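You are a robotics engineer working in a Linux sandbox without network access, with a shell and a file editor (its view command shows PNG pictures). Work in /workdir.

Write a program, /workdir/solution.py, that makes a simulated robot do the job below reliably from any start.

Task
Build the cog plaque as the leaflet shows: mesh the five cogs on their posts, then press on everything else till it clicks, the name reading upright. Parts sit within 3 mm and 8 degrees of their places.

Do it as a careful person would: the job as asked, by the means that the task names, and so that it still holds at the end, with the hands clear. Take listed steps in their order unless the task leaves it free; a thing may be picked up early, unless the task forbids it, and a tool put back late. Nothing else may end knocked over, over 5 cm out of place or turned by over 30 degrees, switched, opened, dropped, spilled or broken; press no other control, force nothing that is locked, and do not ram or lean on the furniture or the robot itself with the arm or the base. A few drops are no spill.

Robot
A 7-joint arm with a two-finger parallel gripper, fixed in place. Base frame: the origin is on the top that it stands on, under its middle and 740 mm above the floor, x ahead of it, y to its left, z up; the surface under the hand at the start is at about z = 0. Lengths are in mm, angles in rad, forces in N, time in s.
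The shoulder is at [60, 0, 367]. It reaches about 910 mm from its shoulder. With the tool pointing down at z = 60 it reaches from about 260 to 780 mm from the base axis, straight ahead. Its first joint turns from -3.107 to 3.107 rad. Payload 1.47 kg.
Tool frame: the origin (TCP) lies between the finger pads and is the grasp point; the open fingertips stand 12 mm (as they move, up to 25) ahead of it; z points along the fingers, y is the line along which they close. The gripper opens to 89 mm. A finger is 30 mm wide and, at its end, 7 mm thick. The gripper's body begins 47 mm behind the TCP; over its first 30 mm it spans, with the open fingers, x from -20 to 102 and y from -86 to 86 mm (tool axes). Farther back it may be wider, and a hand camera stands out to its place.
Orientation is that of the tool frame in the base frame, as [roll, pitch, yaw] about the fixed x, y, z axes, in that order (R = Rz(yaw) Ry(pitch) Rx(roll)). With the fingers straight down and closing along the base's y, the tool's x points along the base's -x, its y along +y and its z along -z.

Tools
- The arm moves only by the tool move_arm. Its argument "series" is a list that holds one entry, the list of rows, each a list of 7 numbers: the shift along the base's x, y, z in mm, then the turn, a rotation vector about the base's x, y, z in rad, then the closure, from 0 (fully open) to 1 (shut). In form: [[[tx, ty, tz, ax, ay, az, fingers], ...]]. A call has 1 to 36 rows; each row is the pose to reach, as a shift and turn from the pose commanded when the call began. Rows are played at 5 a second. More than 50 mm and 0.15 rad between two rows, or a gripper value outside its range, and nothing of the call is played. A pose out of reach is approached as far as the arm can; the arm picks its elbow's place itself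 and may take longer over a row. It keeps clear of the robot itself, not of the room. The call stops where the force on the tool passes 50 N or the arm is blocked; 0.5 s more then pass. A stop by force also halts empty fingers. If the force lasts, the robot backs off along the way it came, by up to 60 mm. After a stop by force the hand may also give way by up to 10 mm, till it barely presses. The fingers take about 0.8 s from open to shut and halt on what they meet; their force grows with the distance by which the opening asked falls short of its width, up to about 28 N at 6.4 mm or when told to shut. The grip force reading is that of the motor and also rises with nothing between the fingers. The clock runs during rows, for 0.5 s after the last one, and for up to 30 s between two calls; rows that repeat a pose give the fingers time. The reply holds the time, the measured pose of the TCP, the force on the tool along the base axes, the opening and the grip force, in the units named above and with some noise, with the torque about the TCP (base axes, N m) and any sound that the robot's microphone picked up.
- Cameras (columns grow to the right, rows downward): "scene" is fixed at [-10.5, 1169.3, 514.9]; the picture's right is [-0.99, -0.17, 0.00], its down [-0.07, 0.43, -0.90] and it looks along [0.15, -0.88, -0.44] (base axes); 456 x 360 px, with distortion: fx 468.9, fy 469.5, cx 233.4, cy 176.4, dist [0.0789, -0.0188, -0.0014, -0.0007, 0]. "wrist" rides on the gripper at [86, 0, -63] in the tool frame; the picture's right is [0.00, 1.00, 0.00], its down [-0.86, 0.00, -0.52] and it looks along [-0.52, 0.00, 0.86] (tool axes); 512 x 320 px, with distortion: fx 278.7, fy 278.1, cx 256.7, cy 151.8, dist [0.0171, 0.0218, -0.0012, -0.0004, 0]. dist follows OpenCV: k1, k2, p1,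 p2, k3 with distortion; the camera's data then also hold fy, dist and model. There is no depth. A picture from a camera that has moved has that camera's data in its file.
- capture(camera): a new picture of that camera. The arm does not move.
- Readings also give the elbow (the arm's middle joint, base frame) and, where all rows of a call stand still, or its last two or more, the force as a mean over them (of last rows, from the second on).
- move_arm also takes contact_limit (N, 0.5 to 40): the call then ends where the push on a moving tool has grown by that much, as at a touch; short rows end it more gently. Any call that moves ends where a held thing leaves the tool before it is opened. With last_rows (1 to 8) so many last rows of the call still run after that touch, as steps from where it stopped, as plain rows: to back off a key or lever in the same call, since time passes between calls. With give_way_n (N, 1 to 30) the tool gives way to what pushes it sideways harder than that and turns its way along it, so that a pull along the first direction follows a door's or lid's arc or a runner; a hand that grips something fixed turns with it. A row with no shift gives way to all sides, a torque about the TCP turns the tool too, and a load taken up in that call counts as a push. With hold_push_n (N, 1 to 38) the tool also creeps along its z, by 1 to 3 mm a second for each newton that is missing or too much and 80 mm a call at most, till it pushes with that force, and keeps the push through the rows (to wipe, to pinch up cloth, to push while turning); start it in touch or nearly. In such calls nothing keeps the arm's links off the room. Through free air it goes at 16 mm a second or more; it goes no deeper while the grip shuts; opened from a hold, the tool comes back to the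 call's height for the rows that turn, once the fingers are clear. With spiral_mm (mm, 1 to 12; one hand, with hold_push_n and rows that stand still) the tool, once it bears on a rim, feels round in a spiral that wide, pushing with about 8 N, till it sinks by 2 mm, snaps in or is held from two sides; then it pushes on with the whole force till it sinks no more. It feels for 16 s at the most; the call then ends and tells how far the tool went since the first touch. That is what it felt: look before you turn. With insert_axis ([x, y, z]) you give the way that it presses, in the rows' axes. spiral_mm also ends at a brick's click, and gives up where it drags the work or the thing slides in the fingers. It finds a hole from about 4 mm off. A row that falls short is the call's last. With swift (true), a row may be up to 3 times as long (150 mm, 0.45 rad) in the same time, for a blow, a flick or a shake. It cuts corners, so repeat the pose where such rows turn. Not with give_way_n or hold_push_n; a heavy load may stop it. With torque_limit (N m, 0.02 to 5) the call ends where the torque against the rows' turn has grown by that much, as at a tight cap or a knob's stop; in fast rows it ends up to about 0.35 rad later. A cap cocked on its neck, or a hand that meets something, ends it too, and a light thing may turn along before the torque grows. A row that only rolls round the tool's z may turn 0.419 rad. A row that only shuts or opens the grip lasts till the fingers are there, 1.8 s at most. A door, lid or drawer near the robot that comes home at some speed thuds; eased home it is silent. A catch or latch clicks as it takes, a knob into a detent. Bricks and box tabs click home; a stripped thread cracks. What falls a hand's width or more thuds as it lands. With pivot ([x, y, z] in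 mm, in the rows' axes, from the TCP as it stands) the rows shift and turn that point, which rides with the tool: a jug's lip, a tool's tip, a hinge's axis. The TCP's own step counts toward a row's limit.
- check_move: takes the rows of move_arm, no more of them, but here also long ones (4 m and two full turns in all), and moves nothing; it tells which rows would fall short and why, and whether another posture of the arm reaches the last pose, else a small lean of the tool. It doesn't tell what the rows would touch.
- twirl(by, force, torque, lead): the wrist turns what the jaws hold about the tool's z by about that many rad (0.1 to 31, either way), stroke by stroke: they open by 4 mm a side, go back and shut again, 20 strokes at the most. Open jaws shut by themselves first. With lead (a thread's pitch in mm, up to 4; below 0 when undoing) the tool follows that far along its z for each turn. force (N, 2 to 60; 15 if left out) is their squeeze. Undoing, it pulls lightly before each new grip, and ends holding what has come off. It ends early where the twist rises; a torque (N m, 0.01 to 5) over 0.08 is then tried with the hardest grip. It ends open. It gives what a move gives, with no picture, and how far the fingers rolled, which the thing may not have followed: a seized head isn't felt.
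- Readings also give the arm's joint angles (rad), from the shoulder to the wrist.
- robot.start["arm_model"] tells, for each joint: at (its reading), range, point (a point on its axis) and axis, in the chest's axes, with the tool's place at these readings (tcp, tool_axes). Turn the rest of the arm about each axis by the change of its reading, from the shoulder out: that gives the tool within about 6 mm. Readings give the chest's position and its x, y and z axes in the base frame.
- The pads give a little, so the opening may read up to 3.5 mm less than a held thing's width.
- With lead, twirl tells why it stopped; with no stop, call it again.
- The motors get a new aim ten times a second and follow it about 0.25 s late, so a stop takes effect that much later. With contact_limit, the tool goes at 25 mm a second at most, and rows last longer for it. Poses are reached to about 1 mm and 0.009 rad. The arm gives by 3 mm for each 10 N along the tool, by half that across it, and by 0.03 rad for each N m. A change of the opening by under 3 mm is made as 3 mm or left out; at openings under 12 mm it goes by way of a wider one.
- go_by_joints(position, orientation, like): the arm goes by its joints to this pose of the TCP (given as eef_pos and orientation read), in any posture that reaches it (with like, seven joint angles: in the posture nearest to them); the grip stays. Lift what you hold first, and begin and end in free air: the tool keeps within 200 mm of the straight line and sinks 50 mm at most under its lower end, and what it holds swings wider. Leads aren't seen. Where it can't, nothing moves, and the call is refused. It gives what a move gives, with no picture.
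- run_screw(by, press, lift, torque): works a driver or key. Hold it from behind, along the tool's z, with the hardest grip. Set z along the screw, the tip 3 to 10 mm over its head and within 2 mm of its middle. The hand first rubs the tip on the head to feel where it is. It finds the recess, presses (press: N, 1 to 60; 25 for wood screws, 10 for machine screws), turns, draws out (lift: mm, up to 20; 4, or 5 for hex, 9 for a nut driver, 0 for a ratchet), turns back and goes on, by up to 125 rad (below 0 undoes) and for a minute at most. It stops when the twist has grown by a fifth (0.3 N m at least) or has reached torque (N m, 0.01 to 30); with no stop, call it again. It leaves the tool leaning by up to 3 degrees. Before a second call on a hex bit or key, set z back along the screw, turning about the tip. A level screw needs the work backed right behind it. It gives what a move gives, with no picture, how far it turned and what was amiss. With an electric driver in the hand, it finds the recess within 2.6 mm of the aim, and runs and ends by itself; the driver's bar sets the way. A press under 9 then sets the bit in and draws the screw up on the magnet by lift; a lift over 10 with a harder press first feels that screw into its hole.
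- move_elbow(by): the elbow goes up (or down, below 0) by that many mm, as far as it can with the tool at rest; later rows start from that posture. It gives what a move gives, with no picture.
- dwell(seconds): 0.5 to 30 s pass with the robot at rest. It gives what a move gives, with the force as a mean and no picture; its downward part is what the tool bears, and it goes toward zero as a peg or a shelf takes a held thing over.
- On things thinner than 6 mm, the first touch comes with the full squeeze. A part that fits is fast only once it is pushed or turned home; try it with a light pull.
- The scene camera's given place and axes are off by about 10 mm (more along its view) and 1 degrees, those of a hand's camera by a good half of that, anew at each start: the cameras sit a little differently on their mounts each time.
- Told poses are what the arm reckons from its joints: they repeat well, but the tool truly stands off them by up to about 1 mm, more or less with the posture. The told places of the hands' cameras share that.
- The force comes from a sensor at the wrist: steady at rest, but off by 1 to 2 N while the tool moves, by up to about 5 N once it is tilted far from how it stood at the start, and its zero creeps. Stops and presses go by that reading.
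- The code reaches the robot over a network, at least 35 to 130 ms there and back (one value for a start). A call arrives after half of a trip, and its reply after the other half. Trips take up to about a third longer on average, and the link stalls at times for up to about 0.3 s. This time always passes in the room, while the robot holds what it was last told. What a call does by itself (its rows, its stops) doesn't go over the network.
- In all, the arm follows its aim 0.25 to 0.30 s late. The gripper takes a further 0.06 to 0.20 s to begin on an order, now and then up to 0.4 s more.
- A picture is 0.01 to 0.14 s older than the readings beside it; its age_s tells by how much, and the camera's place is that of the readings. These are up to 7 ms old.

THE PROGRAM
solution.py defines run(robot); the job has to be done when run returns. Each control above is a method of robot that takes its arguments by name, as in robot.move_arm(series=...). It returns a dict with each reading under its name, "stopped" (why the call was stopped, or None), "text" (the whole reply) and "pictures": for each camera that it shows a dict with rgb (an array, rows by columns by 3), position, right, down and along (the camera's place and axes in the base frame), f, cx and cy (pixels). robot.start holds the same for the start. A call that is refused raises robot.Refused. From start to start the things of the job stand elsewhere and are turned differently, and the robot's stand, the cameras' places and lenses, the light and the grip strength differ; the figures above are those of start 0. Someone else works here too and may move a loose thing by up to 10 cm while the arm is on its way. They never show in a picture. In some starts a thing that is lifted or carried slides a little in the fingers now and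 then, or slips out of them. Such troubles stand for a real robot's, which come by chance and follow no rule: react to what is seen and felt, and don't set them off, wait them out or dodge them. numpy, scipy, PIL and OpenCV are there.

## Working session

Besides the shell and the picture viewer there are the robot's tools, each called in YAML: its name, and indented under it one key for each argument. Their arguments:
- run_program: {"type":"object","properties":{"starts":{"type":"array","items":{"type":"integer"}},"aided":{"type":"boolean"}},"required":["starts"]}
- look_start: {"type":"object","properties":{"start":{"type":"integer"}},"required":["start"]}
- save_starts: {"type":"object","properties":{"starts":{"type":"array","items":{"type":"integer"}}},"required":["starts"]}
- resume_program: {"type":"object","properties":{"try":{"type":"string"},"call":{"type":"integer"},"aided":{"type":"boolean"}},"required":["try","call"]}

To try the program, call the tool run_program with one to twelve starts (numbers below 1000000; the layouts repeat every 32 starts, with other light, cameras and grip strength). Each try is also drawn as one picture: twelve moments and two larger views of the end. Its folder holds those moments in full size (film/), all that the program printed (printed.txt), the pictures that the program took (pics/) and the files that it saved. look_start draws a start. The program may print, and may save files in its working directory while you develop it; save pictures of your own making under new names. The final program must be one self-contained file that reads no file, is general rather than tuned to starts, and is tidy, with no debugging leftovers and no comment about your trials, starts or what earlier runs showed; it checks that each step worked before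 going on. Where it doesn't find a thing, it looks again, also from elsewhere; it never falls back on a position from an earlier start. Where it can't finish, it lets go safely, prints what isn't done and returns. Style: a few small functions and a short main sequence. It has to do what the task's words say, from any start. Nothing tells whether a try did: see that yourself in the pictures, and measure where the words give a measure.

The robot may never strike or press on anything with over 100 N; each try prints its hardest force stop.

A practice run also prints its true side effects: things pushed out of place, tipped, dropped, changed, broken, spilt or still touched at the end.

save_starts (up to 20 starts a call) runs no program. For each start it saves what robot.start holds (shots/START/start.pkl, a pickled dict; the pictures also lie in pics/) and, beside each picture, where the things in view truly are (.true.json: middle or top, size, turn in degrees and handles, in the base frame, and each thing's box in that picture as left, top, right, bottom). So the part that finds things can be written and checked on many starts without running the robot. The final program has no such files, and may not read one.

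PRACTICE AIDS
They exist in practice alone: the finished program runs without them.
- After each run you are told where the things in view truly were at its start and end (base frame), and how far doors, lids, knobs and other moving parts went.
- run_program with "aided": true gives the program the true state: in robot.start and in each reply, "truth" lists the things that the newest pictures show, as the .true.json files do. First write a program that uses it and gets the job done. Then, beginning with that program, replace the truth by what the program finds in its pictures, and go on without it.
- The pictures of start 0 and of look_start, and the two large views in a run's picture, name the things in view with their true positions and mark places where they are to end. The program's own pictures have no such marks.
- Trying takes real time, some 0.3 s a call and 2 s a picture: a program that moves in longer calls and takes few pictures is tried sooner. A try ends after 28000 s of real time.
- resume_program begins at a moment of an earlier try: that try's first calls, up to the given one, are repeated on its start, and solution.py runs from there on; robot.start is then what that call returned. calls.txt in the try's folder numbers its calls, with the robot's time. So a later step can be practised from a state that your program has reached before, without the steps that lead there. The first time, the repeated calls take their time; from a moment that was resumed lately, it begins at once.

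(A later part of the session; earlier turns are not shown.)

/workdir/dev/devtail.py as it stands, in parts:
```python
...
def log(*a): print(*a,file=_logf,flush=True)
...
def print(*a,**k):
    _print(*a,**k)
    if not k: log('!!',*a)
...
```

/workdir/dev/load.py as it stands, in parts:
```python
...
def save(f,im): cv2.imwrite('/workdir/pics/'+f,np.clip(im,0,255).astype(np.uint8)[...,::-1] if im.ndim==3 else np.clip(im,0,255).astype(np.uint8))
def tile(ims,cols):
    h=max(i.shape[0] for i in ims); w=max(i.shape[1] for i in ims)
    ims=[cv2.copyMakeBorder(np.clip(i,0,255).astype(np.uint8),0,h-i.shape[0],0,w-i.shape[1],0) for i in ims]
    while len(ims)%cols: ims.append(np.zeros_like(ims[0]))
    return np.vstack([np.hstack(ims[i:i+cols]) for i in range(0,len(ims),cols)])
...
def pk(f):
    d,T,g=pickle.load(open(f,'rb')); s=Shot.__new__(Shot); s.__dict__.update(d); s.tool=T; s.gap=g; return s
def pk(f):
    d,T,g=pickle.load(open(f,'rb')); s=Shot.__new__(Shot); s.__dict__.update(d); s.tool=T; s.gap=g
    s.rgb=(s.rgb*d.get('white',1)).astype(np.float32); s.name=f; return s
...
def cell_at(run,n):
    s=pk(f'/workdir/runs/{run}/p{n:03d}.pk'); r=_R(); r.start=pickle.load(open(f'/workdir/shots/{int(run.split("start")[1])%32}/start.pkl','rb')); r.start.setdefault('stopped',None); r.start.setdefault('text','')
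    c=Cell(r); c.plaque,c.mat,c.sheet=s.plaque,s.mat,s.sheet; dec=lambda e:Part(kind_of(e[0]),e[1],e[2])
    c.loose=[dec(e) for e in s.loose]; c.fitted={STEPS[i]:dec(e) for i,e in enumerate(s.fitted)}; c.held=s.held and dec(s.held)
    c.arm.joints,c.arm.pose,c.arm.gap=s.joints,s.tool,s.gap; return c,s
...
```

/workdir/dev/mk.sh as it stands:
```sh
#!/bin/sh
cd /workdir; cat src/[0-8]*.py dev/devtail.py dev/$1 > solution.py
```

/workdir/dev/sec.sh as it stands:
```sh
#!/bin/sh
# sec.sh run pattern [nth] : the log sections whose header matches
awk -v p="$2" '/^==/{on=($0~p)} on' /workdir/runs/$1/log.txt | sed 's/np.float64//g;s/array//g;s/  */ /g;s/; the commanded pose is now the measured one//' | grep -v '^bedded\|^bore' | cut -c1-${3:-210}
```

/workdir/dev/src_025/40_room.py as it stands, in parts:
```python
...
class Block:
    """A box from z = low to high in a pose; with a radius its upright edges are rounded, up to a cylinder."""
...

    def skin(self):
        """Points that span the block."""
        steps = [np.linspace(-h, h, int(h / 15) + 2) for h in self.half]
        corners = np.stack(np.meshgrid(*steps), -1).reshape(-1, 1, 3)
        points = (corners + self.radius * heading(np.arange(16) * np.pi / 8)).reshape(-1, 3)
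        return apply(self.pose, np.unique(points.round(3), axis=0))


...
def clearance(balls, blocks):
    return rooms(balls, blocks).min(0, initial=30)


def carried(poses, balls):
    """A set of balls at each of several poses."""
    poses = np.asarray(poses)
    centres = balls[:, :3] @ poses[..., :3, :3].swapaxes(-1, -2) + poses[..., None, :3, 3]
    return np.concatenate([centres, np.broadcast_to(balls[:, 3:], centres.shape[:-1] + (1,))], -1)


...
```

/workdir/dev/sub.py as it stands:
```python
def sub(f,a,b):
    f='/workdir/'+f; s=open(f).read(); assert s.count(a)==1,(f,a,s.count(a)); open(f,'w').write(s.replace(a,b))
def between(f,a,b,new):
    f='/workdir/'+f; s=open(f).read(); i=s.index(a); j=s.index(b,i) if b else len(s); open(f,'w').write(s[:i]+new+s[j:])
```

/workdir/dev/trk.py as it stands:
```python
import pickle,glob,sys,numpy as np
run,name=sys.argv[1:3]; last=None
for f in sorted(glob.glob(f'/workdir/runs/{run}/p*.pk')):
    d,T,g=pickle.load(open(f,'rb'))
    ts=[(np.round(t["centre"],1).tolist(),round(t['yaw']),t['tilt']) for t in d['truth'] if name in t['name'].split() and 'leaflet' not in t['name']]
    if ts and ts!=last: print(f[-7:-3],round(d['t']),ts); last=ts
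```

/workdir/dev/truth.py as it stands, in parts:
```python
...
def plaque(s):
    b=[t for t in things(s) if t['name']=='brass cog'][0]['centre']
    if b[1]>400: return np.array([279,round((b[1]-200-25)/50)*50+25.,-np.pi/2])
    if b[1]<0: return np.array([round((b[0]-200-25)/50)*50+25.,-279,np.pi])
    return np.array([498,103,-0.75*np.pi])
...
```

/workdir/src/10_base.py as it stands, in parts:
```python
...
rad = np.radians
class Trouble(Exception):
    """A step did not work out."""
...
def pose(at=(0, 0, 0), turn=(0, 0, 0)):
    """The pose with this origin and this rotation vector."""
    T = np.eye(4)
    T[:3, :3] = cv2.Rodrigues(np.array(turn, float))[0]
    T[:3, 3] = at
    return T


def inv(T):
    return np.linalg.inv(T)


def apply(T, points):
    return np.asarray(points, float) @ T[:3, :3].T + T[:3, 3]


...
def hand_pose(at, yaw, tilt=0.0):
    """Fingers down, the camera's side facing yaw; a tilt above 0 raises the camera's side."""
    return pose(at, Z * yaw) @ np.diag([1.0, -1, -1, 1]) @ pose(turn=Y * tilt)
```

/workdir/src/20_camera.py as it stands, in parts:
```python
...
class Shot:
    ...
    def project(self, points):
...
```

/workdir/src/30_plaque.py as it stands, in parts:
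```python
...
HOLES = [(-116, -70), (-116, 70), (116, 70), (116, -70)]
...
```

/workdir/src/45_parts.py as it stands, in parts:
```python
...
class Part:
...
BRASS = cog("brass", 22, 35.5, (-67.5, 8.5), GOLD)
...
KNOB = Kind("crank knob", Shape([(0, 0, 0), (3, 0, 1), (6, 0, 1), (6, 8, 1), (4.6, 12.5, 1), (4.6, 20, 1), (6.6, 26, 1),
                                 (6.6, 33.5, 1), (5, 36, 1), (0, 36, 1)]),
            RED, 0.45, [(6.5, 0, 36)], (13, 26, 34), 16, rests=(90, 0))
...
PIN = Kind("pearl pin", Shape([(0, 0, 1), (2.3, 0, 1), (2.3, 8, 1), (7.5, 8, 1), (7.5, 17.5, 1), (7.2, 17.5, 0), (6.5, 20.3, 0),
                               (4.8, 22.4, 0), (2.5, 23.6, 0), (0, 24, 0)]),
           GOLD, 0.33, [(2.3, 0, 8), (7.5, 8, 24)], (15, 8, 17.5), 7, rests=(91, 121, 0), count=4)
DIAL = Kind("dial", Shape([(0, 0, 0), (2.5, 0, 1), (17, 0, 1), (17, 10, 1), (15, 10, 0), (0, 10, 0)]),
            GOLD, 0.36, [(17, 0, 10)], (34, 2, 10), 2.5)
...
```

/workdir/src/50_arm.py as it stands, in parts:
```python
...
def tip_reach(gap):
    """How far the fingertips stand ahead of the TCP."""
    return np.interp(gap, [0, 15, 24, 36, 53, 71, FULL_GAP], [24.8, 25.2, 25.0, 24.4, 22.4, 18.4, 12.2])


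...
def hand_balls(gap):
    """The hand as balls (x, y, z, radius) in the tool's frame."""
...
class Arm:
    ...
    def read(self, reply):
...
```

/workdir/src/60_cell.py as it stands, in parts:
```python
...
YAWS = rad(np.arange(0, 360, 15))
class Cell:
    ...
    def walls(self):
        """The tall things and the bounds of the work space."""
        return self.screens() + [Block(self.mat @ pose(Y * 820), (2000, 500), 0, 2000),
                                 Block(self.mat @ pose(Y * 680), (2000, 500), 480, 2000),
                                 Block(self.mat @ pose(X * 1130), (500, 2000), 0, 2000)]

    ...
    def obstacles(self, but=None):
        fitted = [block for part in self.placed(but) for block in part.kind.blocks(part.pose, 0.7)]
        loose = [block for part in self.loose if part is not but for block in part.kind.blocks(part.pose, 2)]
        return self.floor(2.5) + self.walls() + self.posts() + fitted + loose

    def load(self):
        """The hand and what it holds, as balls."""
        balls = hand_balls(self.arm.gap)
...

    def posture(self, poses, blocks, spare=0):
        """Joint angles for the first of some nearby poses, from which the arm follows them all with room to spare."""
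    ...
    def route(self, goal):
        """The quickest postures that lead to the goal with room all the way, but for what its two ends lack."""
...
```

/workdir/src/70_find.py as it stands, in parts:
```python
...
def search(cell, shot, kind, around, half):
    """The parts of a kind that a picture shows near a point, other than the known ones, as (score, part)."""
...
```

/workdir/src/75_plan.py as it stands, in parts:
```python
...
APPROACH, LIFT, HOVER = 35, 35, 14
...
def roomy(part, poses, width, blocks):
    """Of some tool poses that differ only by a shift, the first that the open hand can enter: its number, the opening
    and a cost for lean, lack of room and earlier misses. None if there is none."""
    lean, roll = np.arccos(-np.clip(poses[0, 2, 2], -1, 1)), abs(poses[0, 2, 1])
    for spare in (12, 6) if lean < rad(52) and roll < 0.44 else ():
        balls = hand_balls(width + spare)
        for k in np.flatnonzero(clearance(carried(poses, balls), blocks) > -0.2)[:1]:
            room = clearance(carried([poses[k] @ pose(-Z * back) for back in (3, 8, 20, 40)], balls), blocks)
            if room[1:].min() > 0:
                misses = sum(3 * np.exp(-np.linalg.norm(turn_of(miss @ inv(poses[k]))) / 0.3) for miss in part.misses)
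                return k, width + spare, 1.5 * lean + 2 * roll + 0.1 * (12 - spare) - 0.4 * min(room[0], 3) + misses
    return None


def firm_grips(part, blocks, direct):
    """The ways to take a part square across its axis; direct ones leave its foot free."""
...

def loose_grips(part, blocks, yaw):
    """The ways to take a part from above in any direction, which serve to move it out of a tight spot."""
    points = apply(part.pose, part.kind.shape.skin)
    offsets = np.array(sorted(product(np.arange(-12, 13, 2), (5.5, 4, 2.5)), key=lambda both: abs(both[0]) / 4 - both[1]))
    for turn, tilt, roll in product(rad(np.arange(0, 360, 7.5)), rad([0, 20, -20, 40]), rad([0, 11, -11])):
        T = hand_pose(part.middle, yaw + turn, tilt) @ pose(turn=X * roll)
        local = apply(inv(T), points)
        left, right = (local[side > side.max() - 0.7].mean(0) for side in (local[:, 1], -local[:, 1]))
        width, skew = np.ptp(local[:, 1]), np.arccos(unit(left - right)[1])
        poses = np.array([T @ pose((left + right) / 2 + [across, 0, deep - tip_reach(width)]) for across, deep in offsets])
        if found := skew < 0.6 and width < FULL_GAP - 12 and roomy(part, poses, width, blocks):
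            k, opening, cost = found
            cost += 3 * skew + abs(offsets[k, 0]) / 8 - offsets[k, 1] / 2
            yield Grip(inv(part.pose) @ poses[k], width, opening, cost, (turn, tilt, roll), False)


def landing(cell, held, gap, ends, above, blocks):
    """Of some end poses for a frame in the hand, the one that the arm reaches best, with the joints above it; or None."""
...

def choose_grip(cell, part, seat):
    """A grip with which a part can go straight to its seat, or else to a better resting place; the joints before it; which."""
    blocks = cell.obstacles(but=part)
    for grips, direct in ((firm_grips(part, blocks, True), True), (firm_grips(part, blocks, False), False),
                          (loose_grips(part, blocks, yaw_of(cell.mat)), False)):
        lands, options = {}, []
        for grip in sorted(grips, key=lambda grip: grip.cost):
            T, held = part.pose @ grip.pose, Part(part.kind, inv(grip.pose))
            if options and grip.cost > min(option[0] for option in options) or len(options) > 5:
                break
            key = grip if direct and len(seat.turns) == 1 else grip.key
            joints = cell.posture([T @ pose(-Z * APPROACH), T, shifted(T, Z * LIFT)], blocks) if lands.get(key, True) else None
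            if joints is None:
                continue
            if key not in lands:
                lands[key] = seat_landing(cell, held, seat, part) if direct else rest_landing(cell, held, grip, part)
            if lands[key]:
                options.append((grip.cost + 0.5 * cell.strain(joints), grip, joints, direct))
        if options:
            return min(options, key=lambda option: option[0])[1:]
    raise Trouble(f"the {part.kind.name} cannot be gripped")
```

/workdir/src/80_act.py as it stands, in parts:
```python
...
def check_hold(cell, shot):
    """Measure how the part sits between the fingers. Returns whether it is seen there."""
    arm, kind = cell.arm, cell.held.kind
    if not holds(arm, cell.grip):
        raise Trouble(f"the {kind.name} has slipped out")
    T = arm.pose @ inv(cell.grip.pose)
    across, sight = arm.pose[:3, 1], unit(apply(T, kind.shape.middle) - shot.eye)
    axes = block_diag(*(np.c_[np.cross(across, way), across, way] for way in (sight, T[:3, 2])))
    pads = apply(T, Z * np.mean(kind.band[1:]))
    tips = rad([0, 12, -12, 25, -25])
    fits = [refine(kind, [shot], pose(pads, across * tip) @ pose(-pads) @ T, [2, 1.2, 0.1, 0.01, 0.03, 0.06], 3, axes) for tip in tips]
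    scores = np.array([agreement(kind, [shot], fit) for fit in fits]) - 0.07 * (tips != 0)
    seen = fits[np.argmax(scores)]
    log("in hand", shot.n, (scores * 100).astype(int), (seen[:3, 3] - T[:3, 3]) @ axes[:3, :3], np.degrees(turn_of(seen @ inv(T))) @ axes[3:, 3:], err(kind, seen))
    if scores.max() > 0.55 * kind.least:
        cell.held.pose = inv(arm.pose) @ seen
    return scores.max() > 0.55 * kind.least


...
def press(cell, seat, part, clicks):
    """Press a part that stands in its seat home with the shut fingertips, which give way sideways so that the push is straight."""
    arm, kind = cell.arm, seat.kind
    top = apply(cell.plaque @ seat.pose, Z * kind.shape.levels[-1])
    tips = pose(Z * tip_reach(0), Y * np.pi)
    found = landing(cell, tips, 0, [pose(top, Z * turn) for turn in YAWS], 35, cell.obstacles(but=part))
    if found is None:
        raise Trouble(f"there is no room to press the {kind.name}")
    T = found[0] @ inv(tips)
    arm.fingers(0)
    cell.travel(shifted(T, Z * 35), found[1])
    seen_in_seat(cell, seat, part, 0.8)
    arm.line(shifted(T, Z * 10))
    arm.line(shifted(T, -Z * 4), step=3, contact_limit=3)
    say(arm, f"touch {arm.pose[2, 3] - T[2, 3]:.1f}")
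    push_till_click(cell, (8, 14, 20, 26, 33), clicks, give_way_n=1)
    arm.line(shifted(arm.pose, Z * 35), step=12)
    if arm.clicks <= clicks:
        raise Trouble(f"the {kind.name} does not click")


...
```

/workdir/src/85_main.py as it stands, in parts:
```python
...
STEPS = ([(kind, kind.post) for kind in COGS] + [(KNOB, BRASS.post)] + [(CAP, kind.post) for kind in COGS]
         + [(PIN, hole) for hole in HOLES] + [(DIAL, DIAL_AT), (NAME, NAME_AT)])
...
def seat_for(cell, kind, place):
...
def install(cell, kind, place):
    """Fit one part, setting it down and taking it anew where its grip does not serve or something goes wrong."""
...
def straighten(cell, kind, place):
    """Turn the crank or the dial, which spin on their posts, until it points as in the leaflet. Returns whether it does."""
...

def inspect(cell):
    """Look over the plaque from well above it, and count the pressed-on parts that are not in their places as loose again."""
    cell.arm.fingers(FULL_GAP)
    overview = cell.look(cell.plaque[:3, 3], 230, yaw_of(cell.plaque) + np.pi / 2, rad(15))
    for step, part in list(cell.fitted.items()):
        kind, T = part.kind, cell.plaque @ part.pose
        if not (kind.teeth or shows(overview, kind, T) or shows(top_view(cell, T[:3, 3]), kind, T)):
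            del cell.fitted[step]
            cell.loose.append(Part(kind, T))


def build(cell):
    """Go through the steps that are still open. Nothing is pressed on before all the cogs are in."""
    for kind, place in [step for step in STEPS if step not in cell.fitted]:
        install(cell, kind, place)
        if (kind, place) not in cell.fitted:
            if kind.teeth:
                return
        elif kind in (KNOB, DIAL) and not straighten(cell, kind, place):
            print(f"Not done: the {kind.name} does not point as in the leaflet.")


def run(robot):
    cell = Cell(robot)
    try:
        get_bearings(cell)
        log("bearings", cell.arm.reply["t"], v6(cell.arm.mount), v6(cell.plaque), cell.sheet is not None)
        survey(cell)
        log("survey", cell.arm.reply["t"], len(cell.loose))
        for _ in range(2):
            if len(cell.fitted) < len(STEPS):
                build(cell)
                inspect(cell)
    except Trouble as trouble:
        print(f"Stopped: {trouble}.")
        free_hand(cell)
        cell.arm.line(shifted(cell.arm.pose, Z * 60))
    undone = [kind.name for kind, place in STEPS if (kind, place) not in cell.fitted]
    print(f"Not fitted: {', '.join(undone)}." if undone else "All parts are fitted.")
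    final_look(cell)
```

```bash
cd /workdir; python3 dev/trk.py 028_start48 pearl | sed 's/\.0//g' | cut -c1-170 | head -14; dev/sec.sh 028_start48 'knob' 150 | head -30
```

```text
p001 9 [([325, 138, 14], -96, 91), ([243, -18, 8], -152, 91), ([298, 90, 13], 162, 91), ([379, 62, 14], -68, 91)]
p050 358 [([316, 102, 14], 73, 91), ([578, 92, 8], -29, 91), ([298, 90, 13], 162, 91), ([379, 62, 14], -68, 91)]
p051 369 [([316, 102, 14], 73, 91), ([578, 92, 8], -29, 91), ([298, 90, 14], 162, 91), ([379, 62, 14], -68, 91)]
p061 434 [([316, 102, 14], 73, 91), ([578, 92, 8], -29, 91), ([298, 90, 14], 162, 91), ([380, 62, 14], -68, 91)]
p067 476 [([316, 102, 14], 73, 91), ([578, 92, 8], -29, 91), ([298, 90, 14], 162, 91), ([379, 63, 14], -68, 91)]
p071 516 [([316, 102, 14], 73, 91), ([578, 92, 8], -29, 91), ([298, 90, 14], 162, 91), ([380, 63, 14], -68, 91)]
p086 666 [([316, 102, 14], 73, 91), ([578, 92, 8], -29, 91), ([298, 90, 14], 162, 91), ([196, 565, 44], 92, 89)]
p087 675 [([316, 102, 14], 73, 91), ([578, 92, 8], -29, 91), ([298, 90, 14], 162, 91), ([197, 565, 13], 89, 91)]
p090 697 [([316, 102, 14], 73, 91), ([578, 92, 8], -29, 91), ([298, 90, 14], 162, 91), ([211, 490, 45], 164, 11)]
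p091 728 [([316, 102, 14], 73, 91), ([578, 92, 8], -29, 91), ([298, 90, 14], 162, 91), ([209, 491, 24], 166, 0)]
p095 769 [([350, 489, 45], 80, 11), ([578, 92, 8], -29, 91), ([298, 90, 14], 162, 91), ([209, 491, 24], 166, 0)]
p096 795 [([349, 490, 23], 82, 0), ([578, 92, 8], -29, 91), ([298, 90, 14], 162, 91), ([209, 491, 24], 166, 0)]
p099 835 [([349, 490, 23], 82, 0), ([578, 92, 8], -29, 91), ([348, 259, 45], -125, 11), ([209, 491, 24], 166, 0)]
p100 866 [([349, 490, 23], 82, 0), ([578, 92, 8], -29, 91), ([347, 258, 24], -123, 0), ([209, 491, 24], 166, 0)]
== crank knob (-67.5, 8.5) 305.7
crank 43 [-65.4 8.3 4.6 0. -0.2 -0.5] err [0.6 0.2 0.2] tilt 0/0 yaw -90/-91
examine 45 [(0.78), (0.71)] tilt 85
at [269.3 -33. 6.6] tilt 90 yaw -113.2 key [-105. -175.1] [29. -0. 14.4] 13 25 stage err [-0.7 0. 0.6] tilt 90/89
last look 49 0.59 [-0.5 0.1 -0.1] err [-1.2 -0. 0.5] tilt 90/89
short 0.5 shut t 349.3 [263.4 -30.5 28.4] F [-0.6 -0.6 0.7] gap 12.7 28.1 
?? t 353.2 [238.2 225. 230.3] gap 12.7 None ['heard: thud']
in hand 50 [59 16 38 36 36] [ 0.2 -0.1 -0. ] [-0.1 0.2 0.1] err [-0.9 -0.3 -0.6] tilt 90/89
set down -1.2 t 362.4 [193.1 597.7 34.1] F [-0.5 -0.1 0.4] gap 12.7 27.9 ["stopped in row 9: the force on the tool changed by as much as was asked; th
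== crank knob (-67.5, 8.5) 365.2
crank 51 [-65.5 8.3 5.3 0. 0. -0.5] err [0.6 0.3 0.9] tilt 0/0 yaw -90/-91
examine 53 [(1.03), (0.9)] tilt 87
at [199.4 596.6 12.6] tilt 90 yaw 62.6 key [ 84. -228.6] [-34.8 0. 23.8] 13 25 direct err [ 0.4 -0.4 0.6] tilt 90/88
last look 57 0.8 [ 0.3 0.8 -0.1] err [0.6 0.1 0.5] tilt 90/88
short -0.0 shut t 399.4 [182.9 605.6 32.6] F [-0.6 -0.3 0.8] gap 12.7 27.7 
in hand 58 [71 48 45 44 38] [-0.1 0.7 0.4] [-0.1 2.2 0.2] err [-0.3 -0.4 0.4] tilt 2/2
marks [1.4 3.6 3.2 2.9]
plaque again [ 0.9 -0.5 -0. 0. 0. -0.2]
in hand 60 [75 50 44 42 40] [0. 0.6 0.4] [-0.2 2.3 0.2] err [-0.3 -0.5 0.2] tilt 0/1
engage beside 0.7 above -0.1 [ 0.7 -0.1 -7.1 -0. -0.5 -0.6] t 422.8 [267.9 417.5 68.7] F [-0.6 -0.8 3.3] gap 12.7 28.2 ['the tool went since the first
push 12 t 424.1 [267.8 417.2 67. ] F [-2. -2.4 9. ] gap 12.7 27.5 ['heard: snap']
crank 61 [-67.3 8.4 4.6 -0. -0.1 1.2] err [0.5 0.2 0.1] tilt 0/0 yaw -89/-89
```

```bash
cd /workdir; cat > dev/h3.py <<'E'
exec(open('/workdir/dev/load.py').read())
c,s=cell_at('028_start48',49)
for p in c.loose:
    if p.kind in (PIN,KNOB): print(p.kind.name,p.middle,p.pose[:3,2])
ims=[pk(f'/workdir/runs/028_start48/p{n:03d}.pk').rgb for n in (45,46,49,50)]
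save('h1.png',tile(ims,4))
E
python3 dev/h3.py; grep -n "^survey" runs/028*/log.txt
```

```text
pearl pin [378.42  62.25  10.94] [-0.89 -0.44  0.14]
pearl pin [296.76  89.39  11.26] [ 0.23  0.97 -0.01]
pearl pin [242.88 -19.11   5.34] [ 0.45 -0.89 -0.01]
pearl pin [324.59 137.79  10.78] [ 0.95 -0.3   0.04]
crank knob [269.35 -32.99   6.59] [-0.92  0.39  0.  ]
runs/028_start38/log.txt:2:survey 73.1 17
runs/028_start39/log.txt:2:survey 72.2 17
runs/028_start42/log.txt:2:survey 71.7 17
runs/028_start46/log.txt:2:survey 80.8 17
runs/028_start47/log.txt:2:survey 75.6 17
runs/028_start48/log.txt:2:survey 78.3 17
runs/028_start50/log.txt:2:survey 82.6 17
runs/028_start52/log.txt:2:survey 79.4 17
runs/028_start53/log.txt:2:survey 82.7 17
runs/028_start54/log.txt:2:survey 77.8 17
runs/028_start55/log.txt:2:survey 77.0 17
runs/028_start56/log.txt:2:survey 77.0 17
```

View /workdir/pics/h1.png

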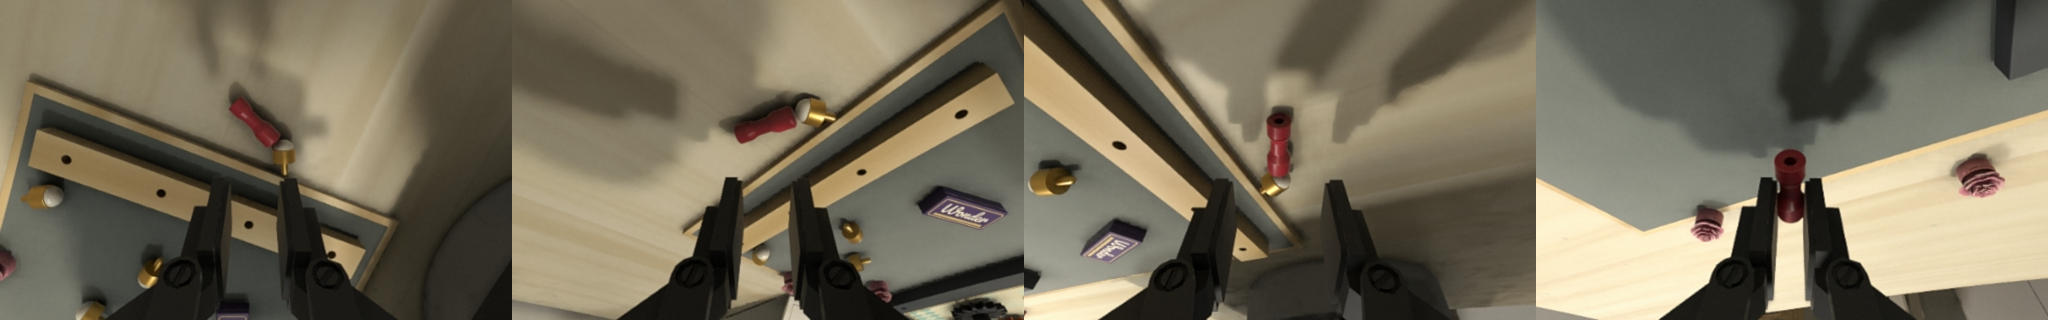

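```bash
cd /workdir; python3 - <<'E'
import glob,re
for f in sorted(glob.glob('runs/02[4-8]*/log.txt')):
    L=open(f).read().split('\n'); head=''
    for i,l in enumerate(L):
        if l.startswith('=='): head=l[3:16]
        if l.startswith('??') and ('left the tool' in l or 'thud' in l) or 'slipped out' in l and not L[i-1].startswith('??'):
            prev=[x for x in L[:i] if x.startswith('at ')][-1]; nxt=([x for x in L[i:] if x.startswith('at ')] or [''])[0]
            sh=[x for x in L[:i] if x.startswith('short')][-1]
            f_=lambda x:re.sub(' +',' ',x)
            print(f[5:16],head,f_(l)[:48],'thud' if 'thud' in l else '','| shut t',re.search(r't (\d+\.\d+) \[',sh)[1],'| from',f_(prev)[3:32],'| next',f_(nxt)[3:32])
E
```

```text
025_start33 pearl pin (11 ?? t 935.0 [344.8 146.2 64.1] gap 0.0 stopped in  | shut t 910.1 | from [197.1 462.7 14.1] tilt 91 ya | next [352.9 167.9 28.1] tilt 91 ya
025_start36 iron cog (77. ?? t 327.9 [191.2 702.4 73.4] gap 0.0 stopped in  | shut t 326.5 | from [191.2 703.4 14.5] tilt 0 yaw | next [190.6 702.3 14.5] tilt 0 yaw
025_start36 pearl pin (11 ?? t 886.0 [321.5 445.3 126.5] gap 0.0 the held   | shut t 877.7 | from [202.2 513.3 13.5] tilt 91 ya | next [180.1 486.1 13.5] tilt 91 ya
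025_start40 brass cog (-6 ?? t 129.4 [ 624.5 -348.8 75. ] gap 0.0 stopped   | shut t 127.9 | from [ 624.3 -349.4 15.1] tilt 0 y | next [ 625.6 -349.8 15.1] tilt 0 y
025_start40 copper cog (6 ?? t 237.4 [ 743. -418.3 77. ] gap 0.0 stopped i  | shut t 236.0 | from [ 744. -414.8 14.1] tilt 10 y | next [ 741.1 -413.9 14.7] tilt 12 
028_start39 crank knob (- ?? t 352.3 [ 53.3 -324.9 67.8] gap 0.0 the held   | shut t 350.2 | from [ 33.1 -318.5 8.7] tilt 76 ya | next [ 42. -328.1 9. ] tilt 76 yaw
028_start48 crank knob (- ?? t 353.2 [238.2 225. 230.3] gap 12.7 None ['he thud | shut t 349.3 | from [269.3 -33. 6.6] tilt 90 yaw  | next [199.4 596.6 12.6] tilt 90 ya
028_start55 copper cog (6 ?? t 202.0 [338.3 550.3 117.6] gap 0.0 the held   | shut t 198.8 | from [199.9 691. 14.6] tilt 0 yaw  | next [329.6 571.8 14.7] tilt 0 yaw
028_start55 pearl pin (-1 ?? t 830.7 [324.8 380.5 146.7] gap 0.0 the held   | shut t 827.2 | from [293.6 15.9 13.6] tilt 91 yaw | next [378.8 3.9 13.6] tilt 91 yaw 
028_start56 rose cap (-24 ?? t 470.9 [613.1 68.1 128. ] gap 0.0 the held t  | shut t 467.8 | from [633.6 362.2 15.4] tilt 0 yaw | next [346.2 -11. 15.5] tilt 0 yaw 
028_start56 rose cap (77. ?? t 645.4 [568.8 229.2 115. ] gap 0.0 the held   | shut t 641.4 | from [574.8 295.5 16.3] tilt 84 ya | next [572.5 280.4 16.1] tilt 84 ya
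```

```bash
cd /workdir; cp -r src dev/src_028; cat > dev/h4.py <<'E'
exec(open('/workdir/dev/load.py').read())
s=pk('/workdir/runs/028_start56/p104.pk')
ims=[]
for run,ns in (('028_start56',(104,105,107)),('028_start48',(114,115,124))):
    for n in ns:
        s=pk(f'/workdir/runs/{run}/p{n:03d}.pk'); im=np.ascontiguousarray(np.clip(s.rgb,0,255).astype(np.uint8))
        def seg(a,b,col):
            P=np.linspace(a,b,200); P=P[(P-s.eye)@s.pose[:3,2]>15]
            for u,v in s.project(P):
                if 0<=u<511 and 0<=v<319: im[int(v),int(u)]=col
        C=apply(s.sheet,[[-210,-149,0],[210,-149,0],[210,149,0],[-210,149,0]])
        for i in range(4): seg(C[i],C[(i+1)%4],(0,255,0))
        seg(C[1],C[2]*[1,1,0],(255,0,0))
        for Yw in (320,340,360): seg(apply(s.mat,[0,Yw,0]),apply(s.mat,[600,Yw,0]),(0,255,255))
        ims.append(im)
save('h1.png',tile(ims,3))
E
python3 dev/h4.py
```

```text
(no output)
```

View /workdir/pics/h1.png

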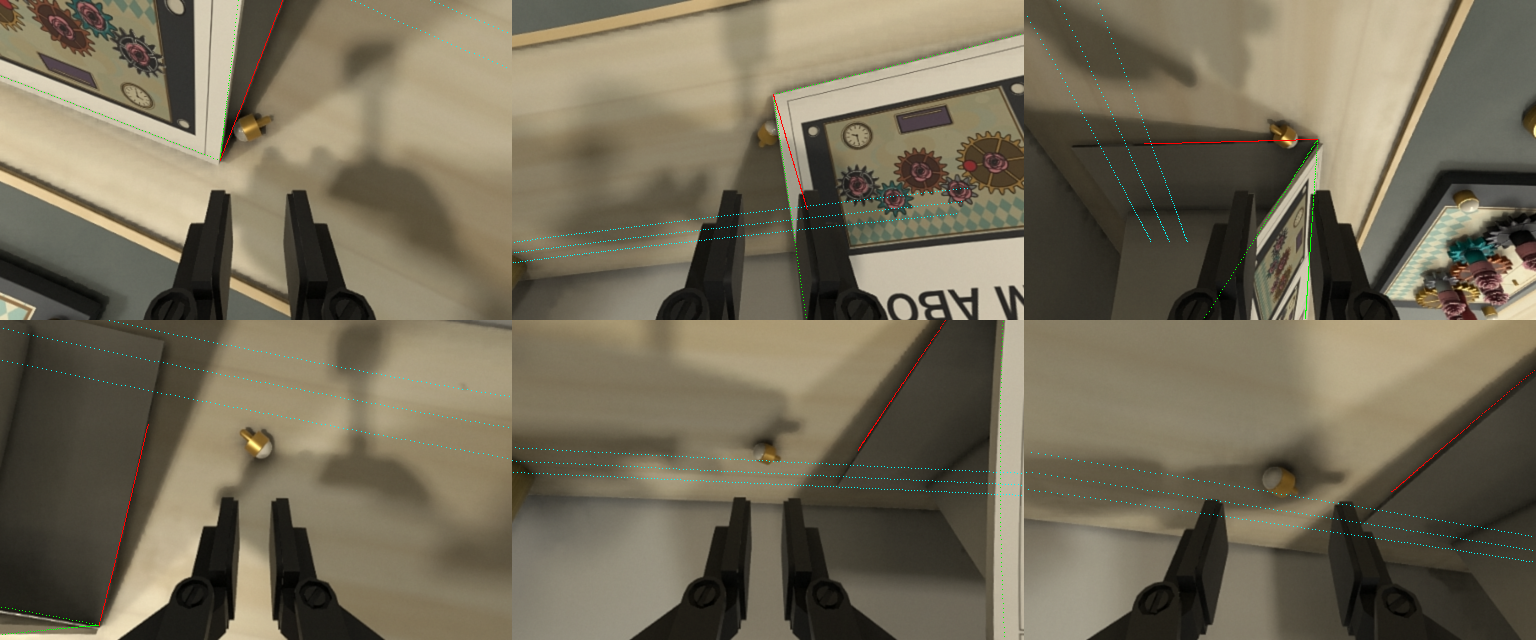

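```bash
cd /workdir; cat > dev/ed1.py <<'E'
exec(open('/workdir/dev/sub.py').read())
sub('src/40_room.py','''    def skin(self):
        """Points that span the block."""''','''    def slim(self):
        """The block with hardly any margin."""
        block = copy(self)
        block.margin = min(self.margin, 1)
        return block

    def skin(self):
        """Points that span the block."""''')
sub('src/60_cell.py','Block(self.mat @ pose(Y * 820), (2000, 500), 0, 2000),','Block(self.mat @ pose(Y * 845), (2000, 500), 0, 2000, margin=25),')
sub('src/75_plan.py','''        balls = hand_balls(width + spare)
''','''        balls = np.vstack([hand_balls(width + spare), hand_balls(width)[:48]])
''')
sub('src/75_plan.py','rad([0, 20, -20, 40]), rad([0, 11, -11])','rad([0, 18, -18, -30, 40]), rad([0, 11, -11])')
between('src/75_plan.py','def choose_grip','''        lands, options = {}, []''','''def choose_grip(cell, part, seat):
    """A grip with which a part can go straight to its seat, or else to a better resting place; the joints before it; which."""
    wide = cell.obstacles(but=part)
    slim = [block.slim() for block in wide]
    for grips, blocks, direct in ((firm_grips(part, wide, True), wide, True), (firm_grips(part, wide, False), wide, False),
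                                  (loose_grips(part, wide), wide, False), (firm_grips(part, slim, False), slim, False),
                                  (loose_grips(part, slim), slim, False)):
''')
sub('src/75_plan.py','def loose_grips(part, blocks, yaw):','def loose_grips(part, blocks):')
sub('src/75_plan.py','hand_pose(part.middle, yaw + turn, tilt)','hand_pose(part.middle, turn, tilt)')
sub('src/80_act.py','tips = rad([0, 12, -12, 25, -25])','tips = rad([0, 12, -12, 25, -25] if kind is PIN else [0])')
between('src/80_act.py','''    found = landing(cell, tips, 0,''','''    T = found[0] @ inv(tips)''','''    landings = (landing(cell, tips, 0, [pose(top - Z * 7, Z * turn) @ pose(turn=Y * lean) @ pose(Z * 7) for turn in YAWS], 35,
                        cell.obstacles(but=part)) for lean in rad([0, 12, -12, 24, -24]))
    found = next(filter(None, landings), None)
    if found is None:
        raise Trouble(f"there is no room to press the {kind.name}")
''')
E
cat dev/sub.py; python3 dev/ed1.py; sed -n '/^def press/,/^def seat_part/p' src/80_act.py | head -16; sed -n '/^def choose_grip/,$p' src/75_plan.py | head -12
```

```text
def sub(f,a,b):
    f='/workdir/'+f; s=open(f).read(); assert s.count(a)==1,(f,a,s.count(a)); open(f,'w').write(s.replace(a,b))
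def between(f,a,b,new):
    f='/workdir/'+f; s=open(f).read(); i=s.index(a); j=s.index(b,i) if b else len(s); open(f,'w').write(s[:i]+new+s[j:])
def press(cell, seat, part, clicks):
    """Press a part that stands in its seat home with the shut fingertips, which give way sideways so that the push is straight."""
    arm, kind = cell.arm, seat.kind
    top = apply(cell.plaque @ seat.pose, Z * kind.shape.levels[-1])
    tips = pose(Z * tip_reach(0), Y * np.pi)
    landings = (landing(cell, tips, 0, [pose(top - Z * 7, Z * turn) @ pose(turn=Y * lean) @ pose(Z * 7) for turn in YAWS], 35,
                        cell.obstacles(but=part)) for lean in rad([0, 12, -12, 24, -24]))
    found = next(filter(None, landings), None)
    if found is None:
        raise Trouble(f"there is no room to press the {kind.name}")
    T = found[0] @ inv(tips)
    arm.fingers(0)
    cell.travel(shifted(T, Z * 35), found[1])
    seen_in_seat(cell, seat, part, 0.8)
    arm.line(shifted(T, Z * 10))
    arm.line(shifted(T, -Z * 4), step=3, contact_limit=3)
def choose_grip(cell, part, seat):
    """A grip with which a part can go straight to its seat, or else to a better resting place; the joints before it; which."""
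    wide = cell.obstacles(but=part)
    slim = [block.slim() for block in wide]
    for grips, blocks, direct in ((firm_grips(part, wide, True), wide, True), (firm_grips(part, wide, False), wide, False),
                                  (loose_grips(part, wide), wide, False), (firm_grips(part, slim, False), slim, False),
                                  (loose_grips(part, slim), slim, False)):
        lands, options = {}, []
        for grip in sorted(grips, key=lambda grip: grip.cost):
            T, held = part.pose @ grip.pose, Part(part.kind, inv(grip.pose))
            if options and grip.cost > min(option[0] for option in options) or len(options) > 5:
                break
```

```bash
cd /workdir; cat > dev/ed2.py <<'E'
exec(open('/workdir/dev/sub.py').read())
between('src/85_main.py','def build(cell):','def run(robot):','''def build(cell):
    """Go through the steps that are still open. Nothing is pressed on before all the cogs are in."""
    for kind, place in [step for step in STEPS if step not in cell.fitted]:
        install(cell, kind, place)
        if kind.teeth and (kind, place) not in cell.fitted:
            return
        if kind is KNOB and (kind, place) in cell.fitted:
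            straighten(cell, kind, place)


''')
sub('src/85_main.py','''                inspect(cell)
''','''                inspect(cell)
        for kind, place in cell.fitted:
            if kind in (KNOB, DIAL) and not straighten(cell, kind, place):
                print(f"Not done: the {kind.name} does not point as in the leaflet.")
''')
E
python3 dev/ed2.py; cat > dev/h5.py <<'E'
exec(open('/workdir/dev/load.py').read())
import copy as cp
def tilt_tool(T): return round(np.degrees(np.arccos(-T[2,2])))
for run,ns in (('028_start56',(106,109,112)),('028_start48',(116,118,120))):
  for n in ns:
    c,s=cell_at(run,n); part=[p for p in c.loose if p.kind is PIN][-1]; t0=time.process_time()
    try:
        g,j,d=choose_grip(c,part,seat_for(c,PIN,HOLES[3])); T=part.pose@g.pose
        print(run,n,part.middle,'firm',g.firm,np.degrees(g.key),round(g.width,1),round(g.cost,1),T[:3,3],tilt_tool(T),f'{time.process_time()-t0:.1f}s',len(c.route(j)))
    except Trouble as e: print(run,n,e,f'{time.process_time()-t0:.1f}s')
for run in ('028_start54','028_start38','028_start39','028_start56'):
    n=int(sorted(glob.glob(f'/workdir/runs/{run}/p*.pk'))[-1][-6:-3]); c,s=cell_at(run,n)
    tips = pose(Z * tip_reach(0), Y * np.pi); out=[]
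    for (kind,place),part in c.fitted.items():
        if kind.teeth: continue
        top=apply(c.plaque@part.pose,Z*part.kind.shape.levels[-1])
        for lean in (0,12,-12,24,-24):
            f=landing(c, tips, 0, [pose(top - Z * 7, Z * turn) @ pose(turn=Y * rad(lean)) @ pose(Z * 7) for turn in YAWS], 35, c.obstacles(but=part))
            if f: break
        out.append(lean if f else None)
    print(run,out)
    handle=c.fitted[KNOB,BRASS.post]; part=Part(KNOB,c.plaque@handle.pose); blocks=c.obstacles(but=handle); axis=apply(c.plaque,[*BRASS.post,0])
    for angle in rad([-10,10]):
        turns = np.array([pose(axis, Z * angle * share) @ pose(-axis) for share in np.linspace(0, 1, 12)]); ok=[]
        for grip in sorted(firm_grips(part, blocks, True), key=lambda grip: grip.cost):
            T = part.pose @ grip.pose
            if clearance(carried(turns @ T, hand_balls(grip.width + 6)), blocks).min() > 0 and c.posture([T @ pose(-Z * APPROACH), T, turns[-1] @ T], blocks) is not None: ok.append(round(grip.cost,1))
        print('  twist grips',len(ok),ok[:4])
E
python3 dev/h5.py
```

```text
028_start56 106 [ 536.61 -166.4     7.55] firm False [217.5   0.   11. ] 22.3 1.5 [ 525.27 -169.61   29.43] 11 16.9s 2
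028_start56 109 [ 536.57 -166.4     7.56] firm False [217.5   0.   11. ] 22.4 1.5 [ 525.23 -169.62   29.43] 11 17.1s 2
028_start56 112 [ 536.53 -166.55    7.58] firm False [217.5   0.   11. ] 22.4 1.4 [ 525.18 -169.77   29.52] 11 17.7s 2
028_start48 116 [577.55  90.52   7.64] firm False [180. -18.   0.] 23.2 -0.3 [569.54  90.57  28.52] 18 8.5s 3
028_start48 118 [577.42  90.59   7.57] firm False [180. -18.   0.] 23.1 -0.3 [569.45  90.63  28.4 ] 18 8.5s 3
028_start48 120 [577.53  90.62   7.64] firm False [180. -18.   0.] 23.1 -0.3 [569.55  90.67  28.46] 18 8.7s 3
028_start54 [0, 0, 0, 0, 0, 0, 0, 0, 0, 0, 0]
  twist grips 44 [np.float64(-3.9), np.float64(-3.9), np.float64(-3.9), np.float64(-3.8)]
  twist grips 29 [np.float64(-3.9), np.float64(-3.9), np.float64(-3.9), np.float64(-3.8)]
028_start38 [0, 0, 0, 0, 0, 0, 0, 0, 0, 12, 0, 0]
  twist grips 42 [np.float64(-3.9), np.float64(-3.9), np.float64(-3.9), np.float64(-3.8)]
  twist grips 29 [np.float64(-3.9), np.float64(-3.9), np.float64(-3.9), np.float64(-3.8)]
028_start39 [0, 0, 0, 0, 0, 0, 0, 0, 0, 0, 0, 0]
  twist grips 42 [np.float64(-3.9), np.float64(-3.9), np.float64(-3.8), np.float64(-3.7)]
  twist grips 27 [np.float64(-3.9), np.float64(-3.9), np.float64(-3.8), np.float64(-3.7)]
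028_start56 [0, 0, 0, 0, 0, 0, 0, 0, 0, 0, 0]
  twist grips 47 [np.float64(-3.9), np.float64(-3.9), np.float64(-3.8), np.float64(-3.8)]
  twist grips 31 [np.float64(-3.9), np.float64(-3.9), np.float64(-3.8), np.float64(-3.8)]
```

```bash
cd /workdir; sh dev/mk.sh none.py; python3 -c "import solution" ; rm -f log.txt
```

```text
(no output)
```

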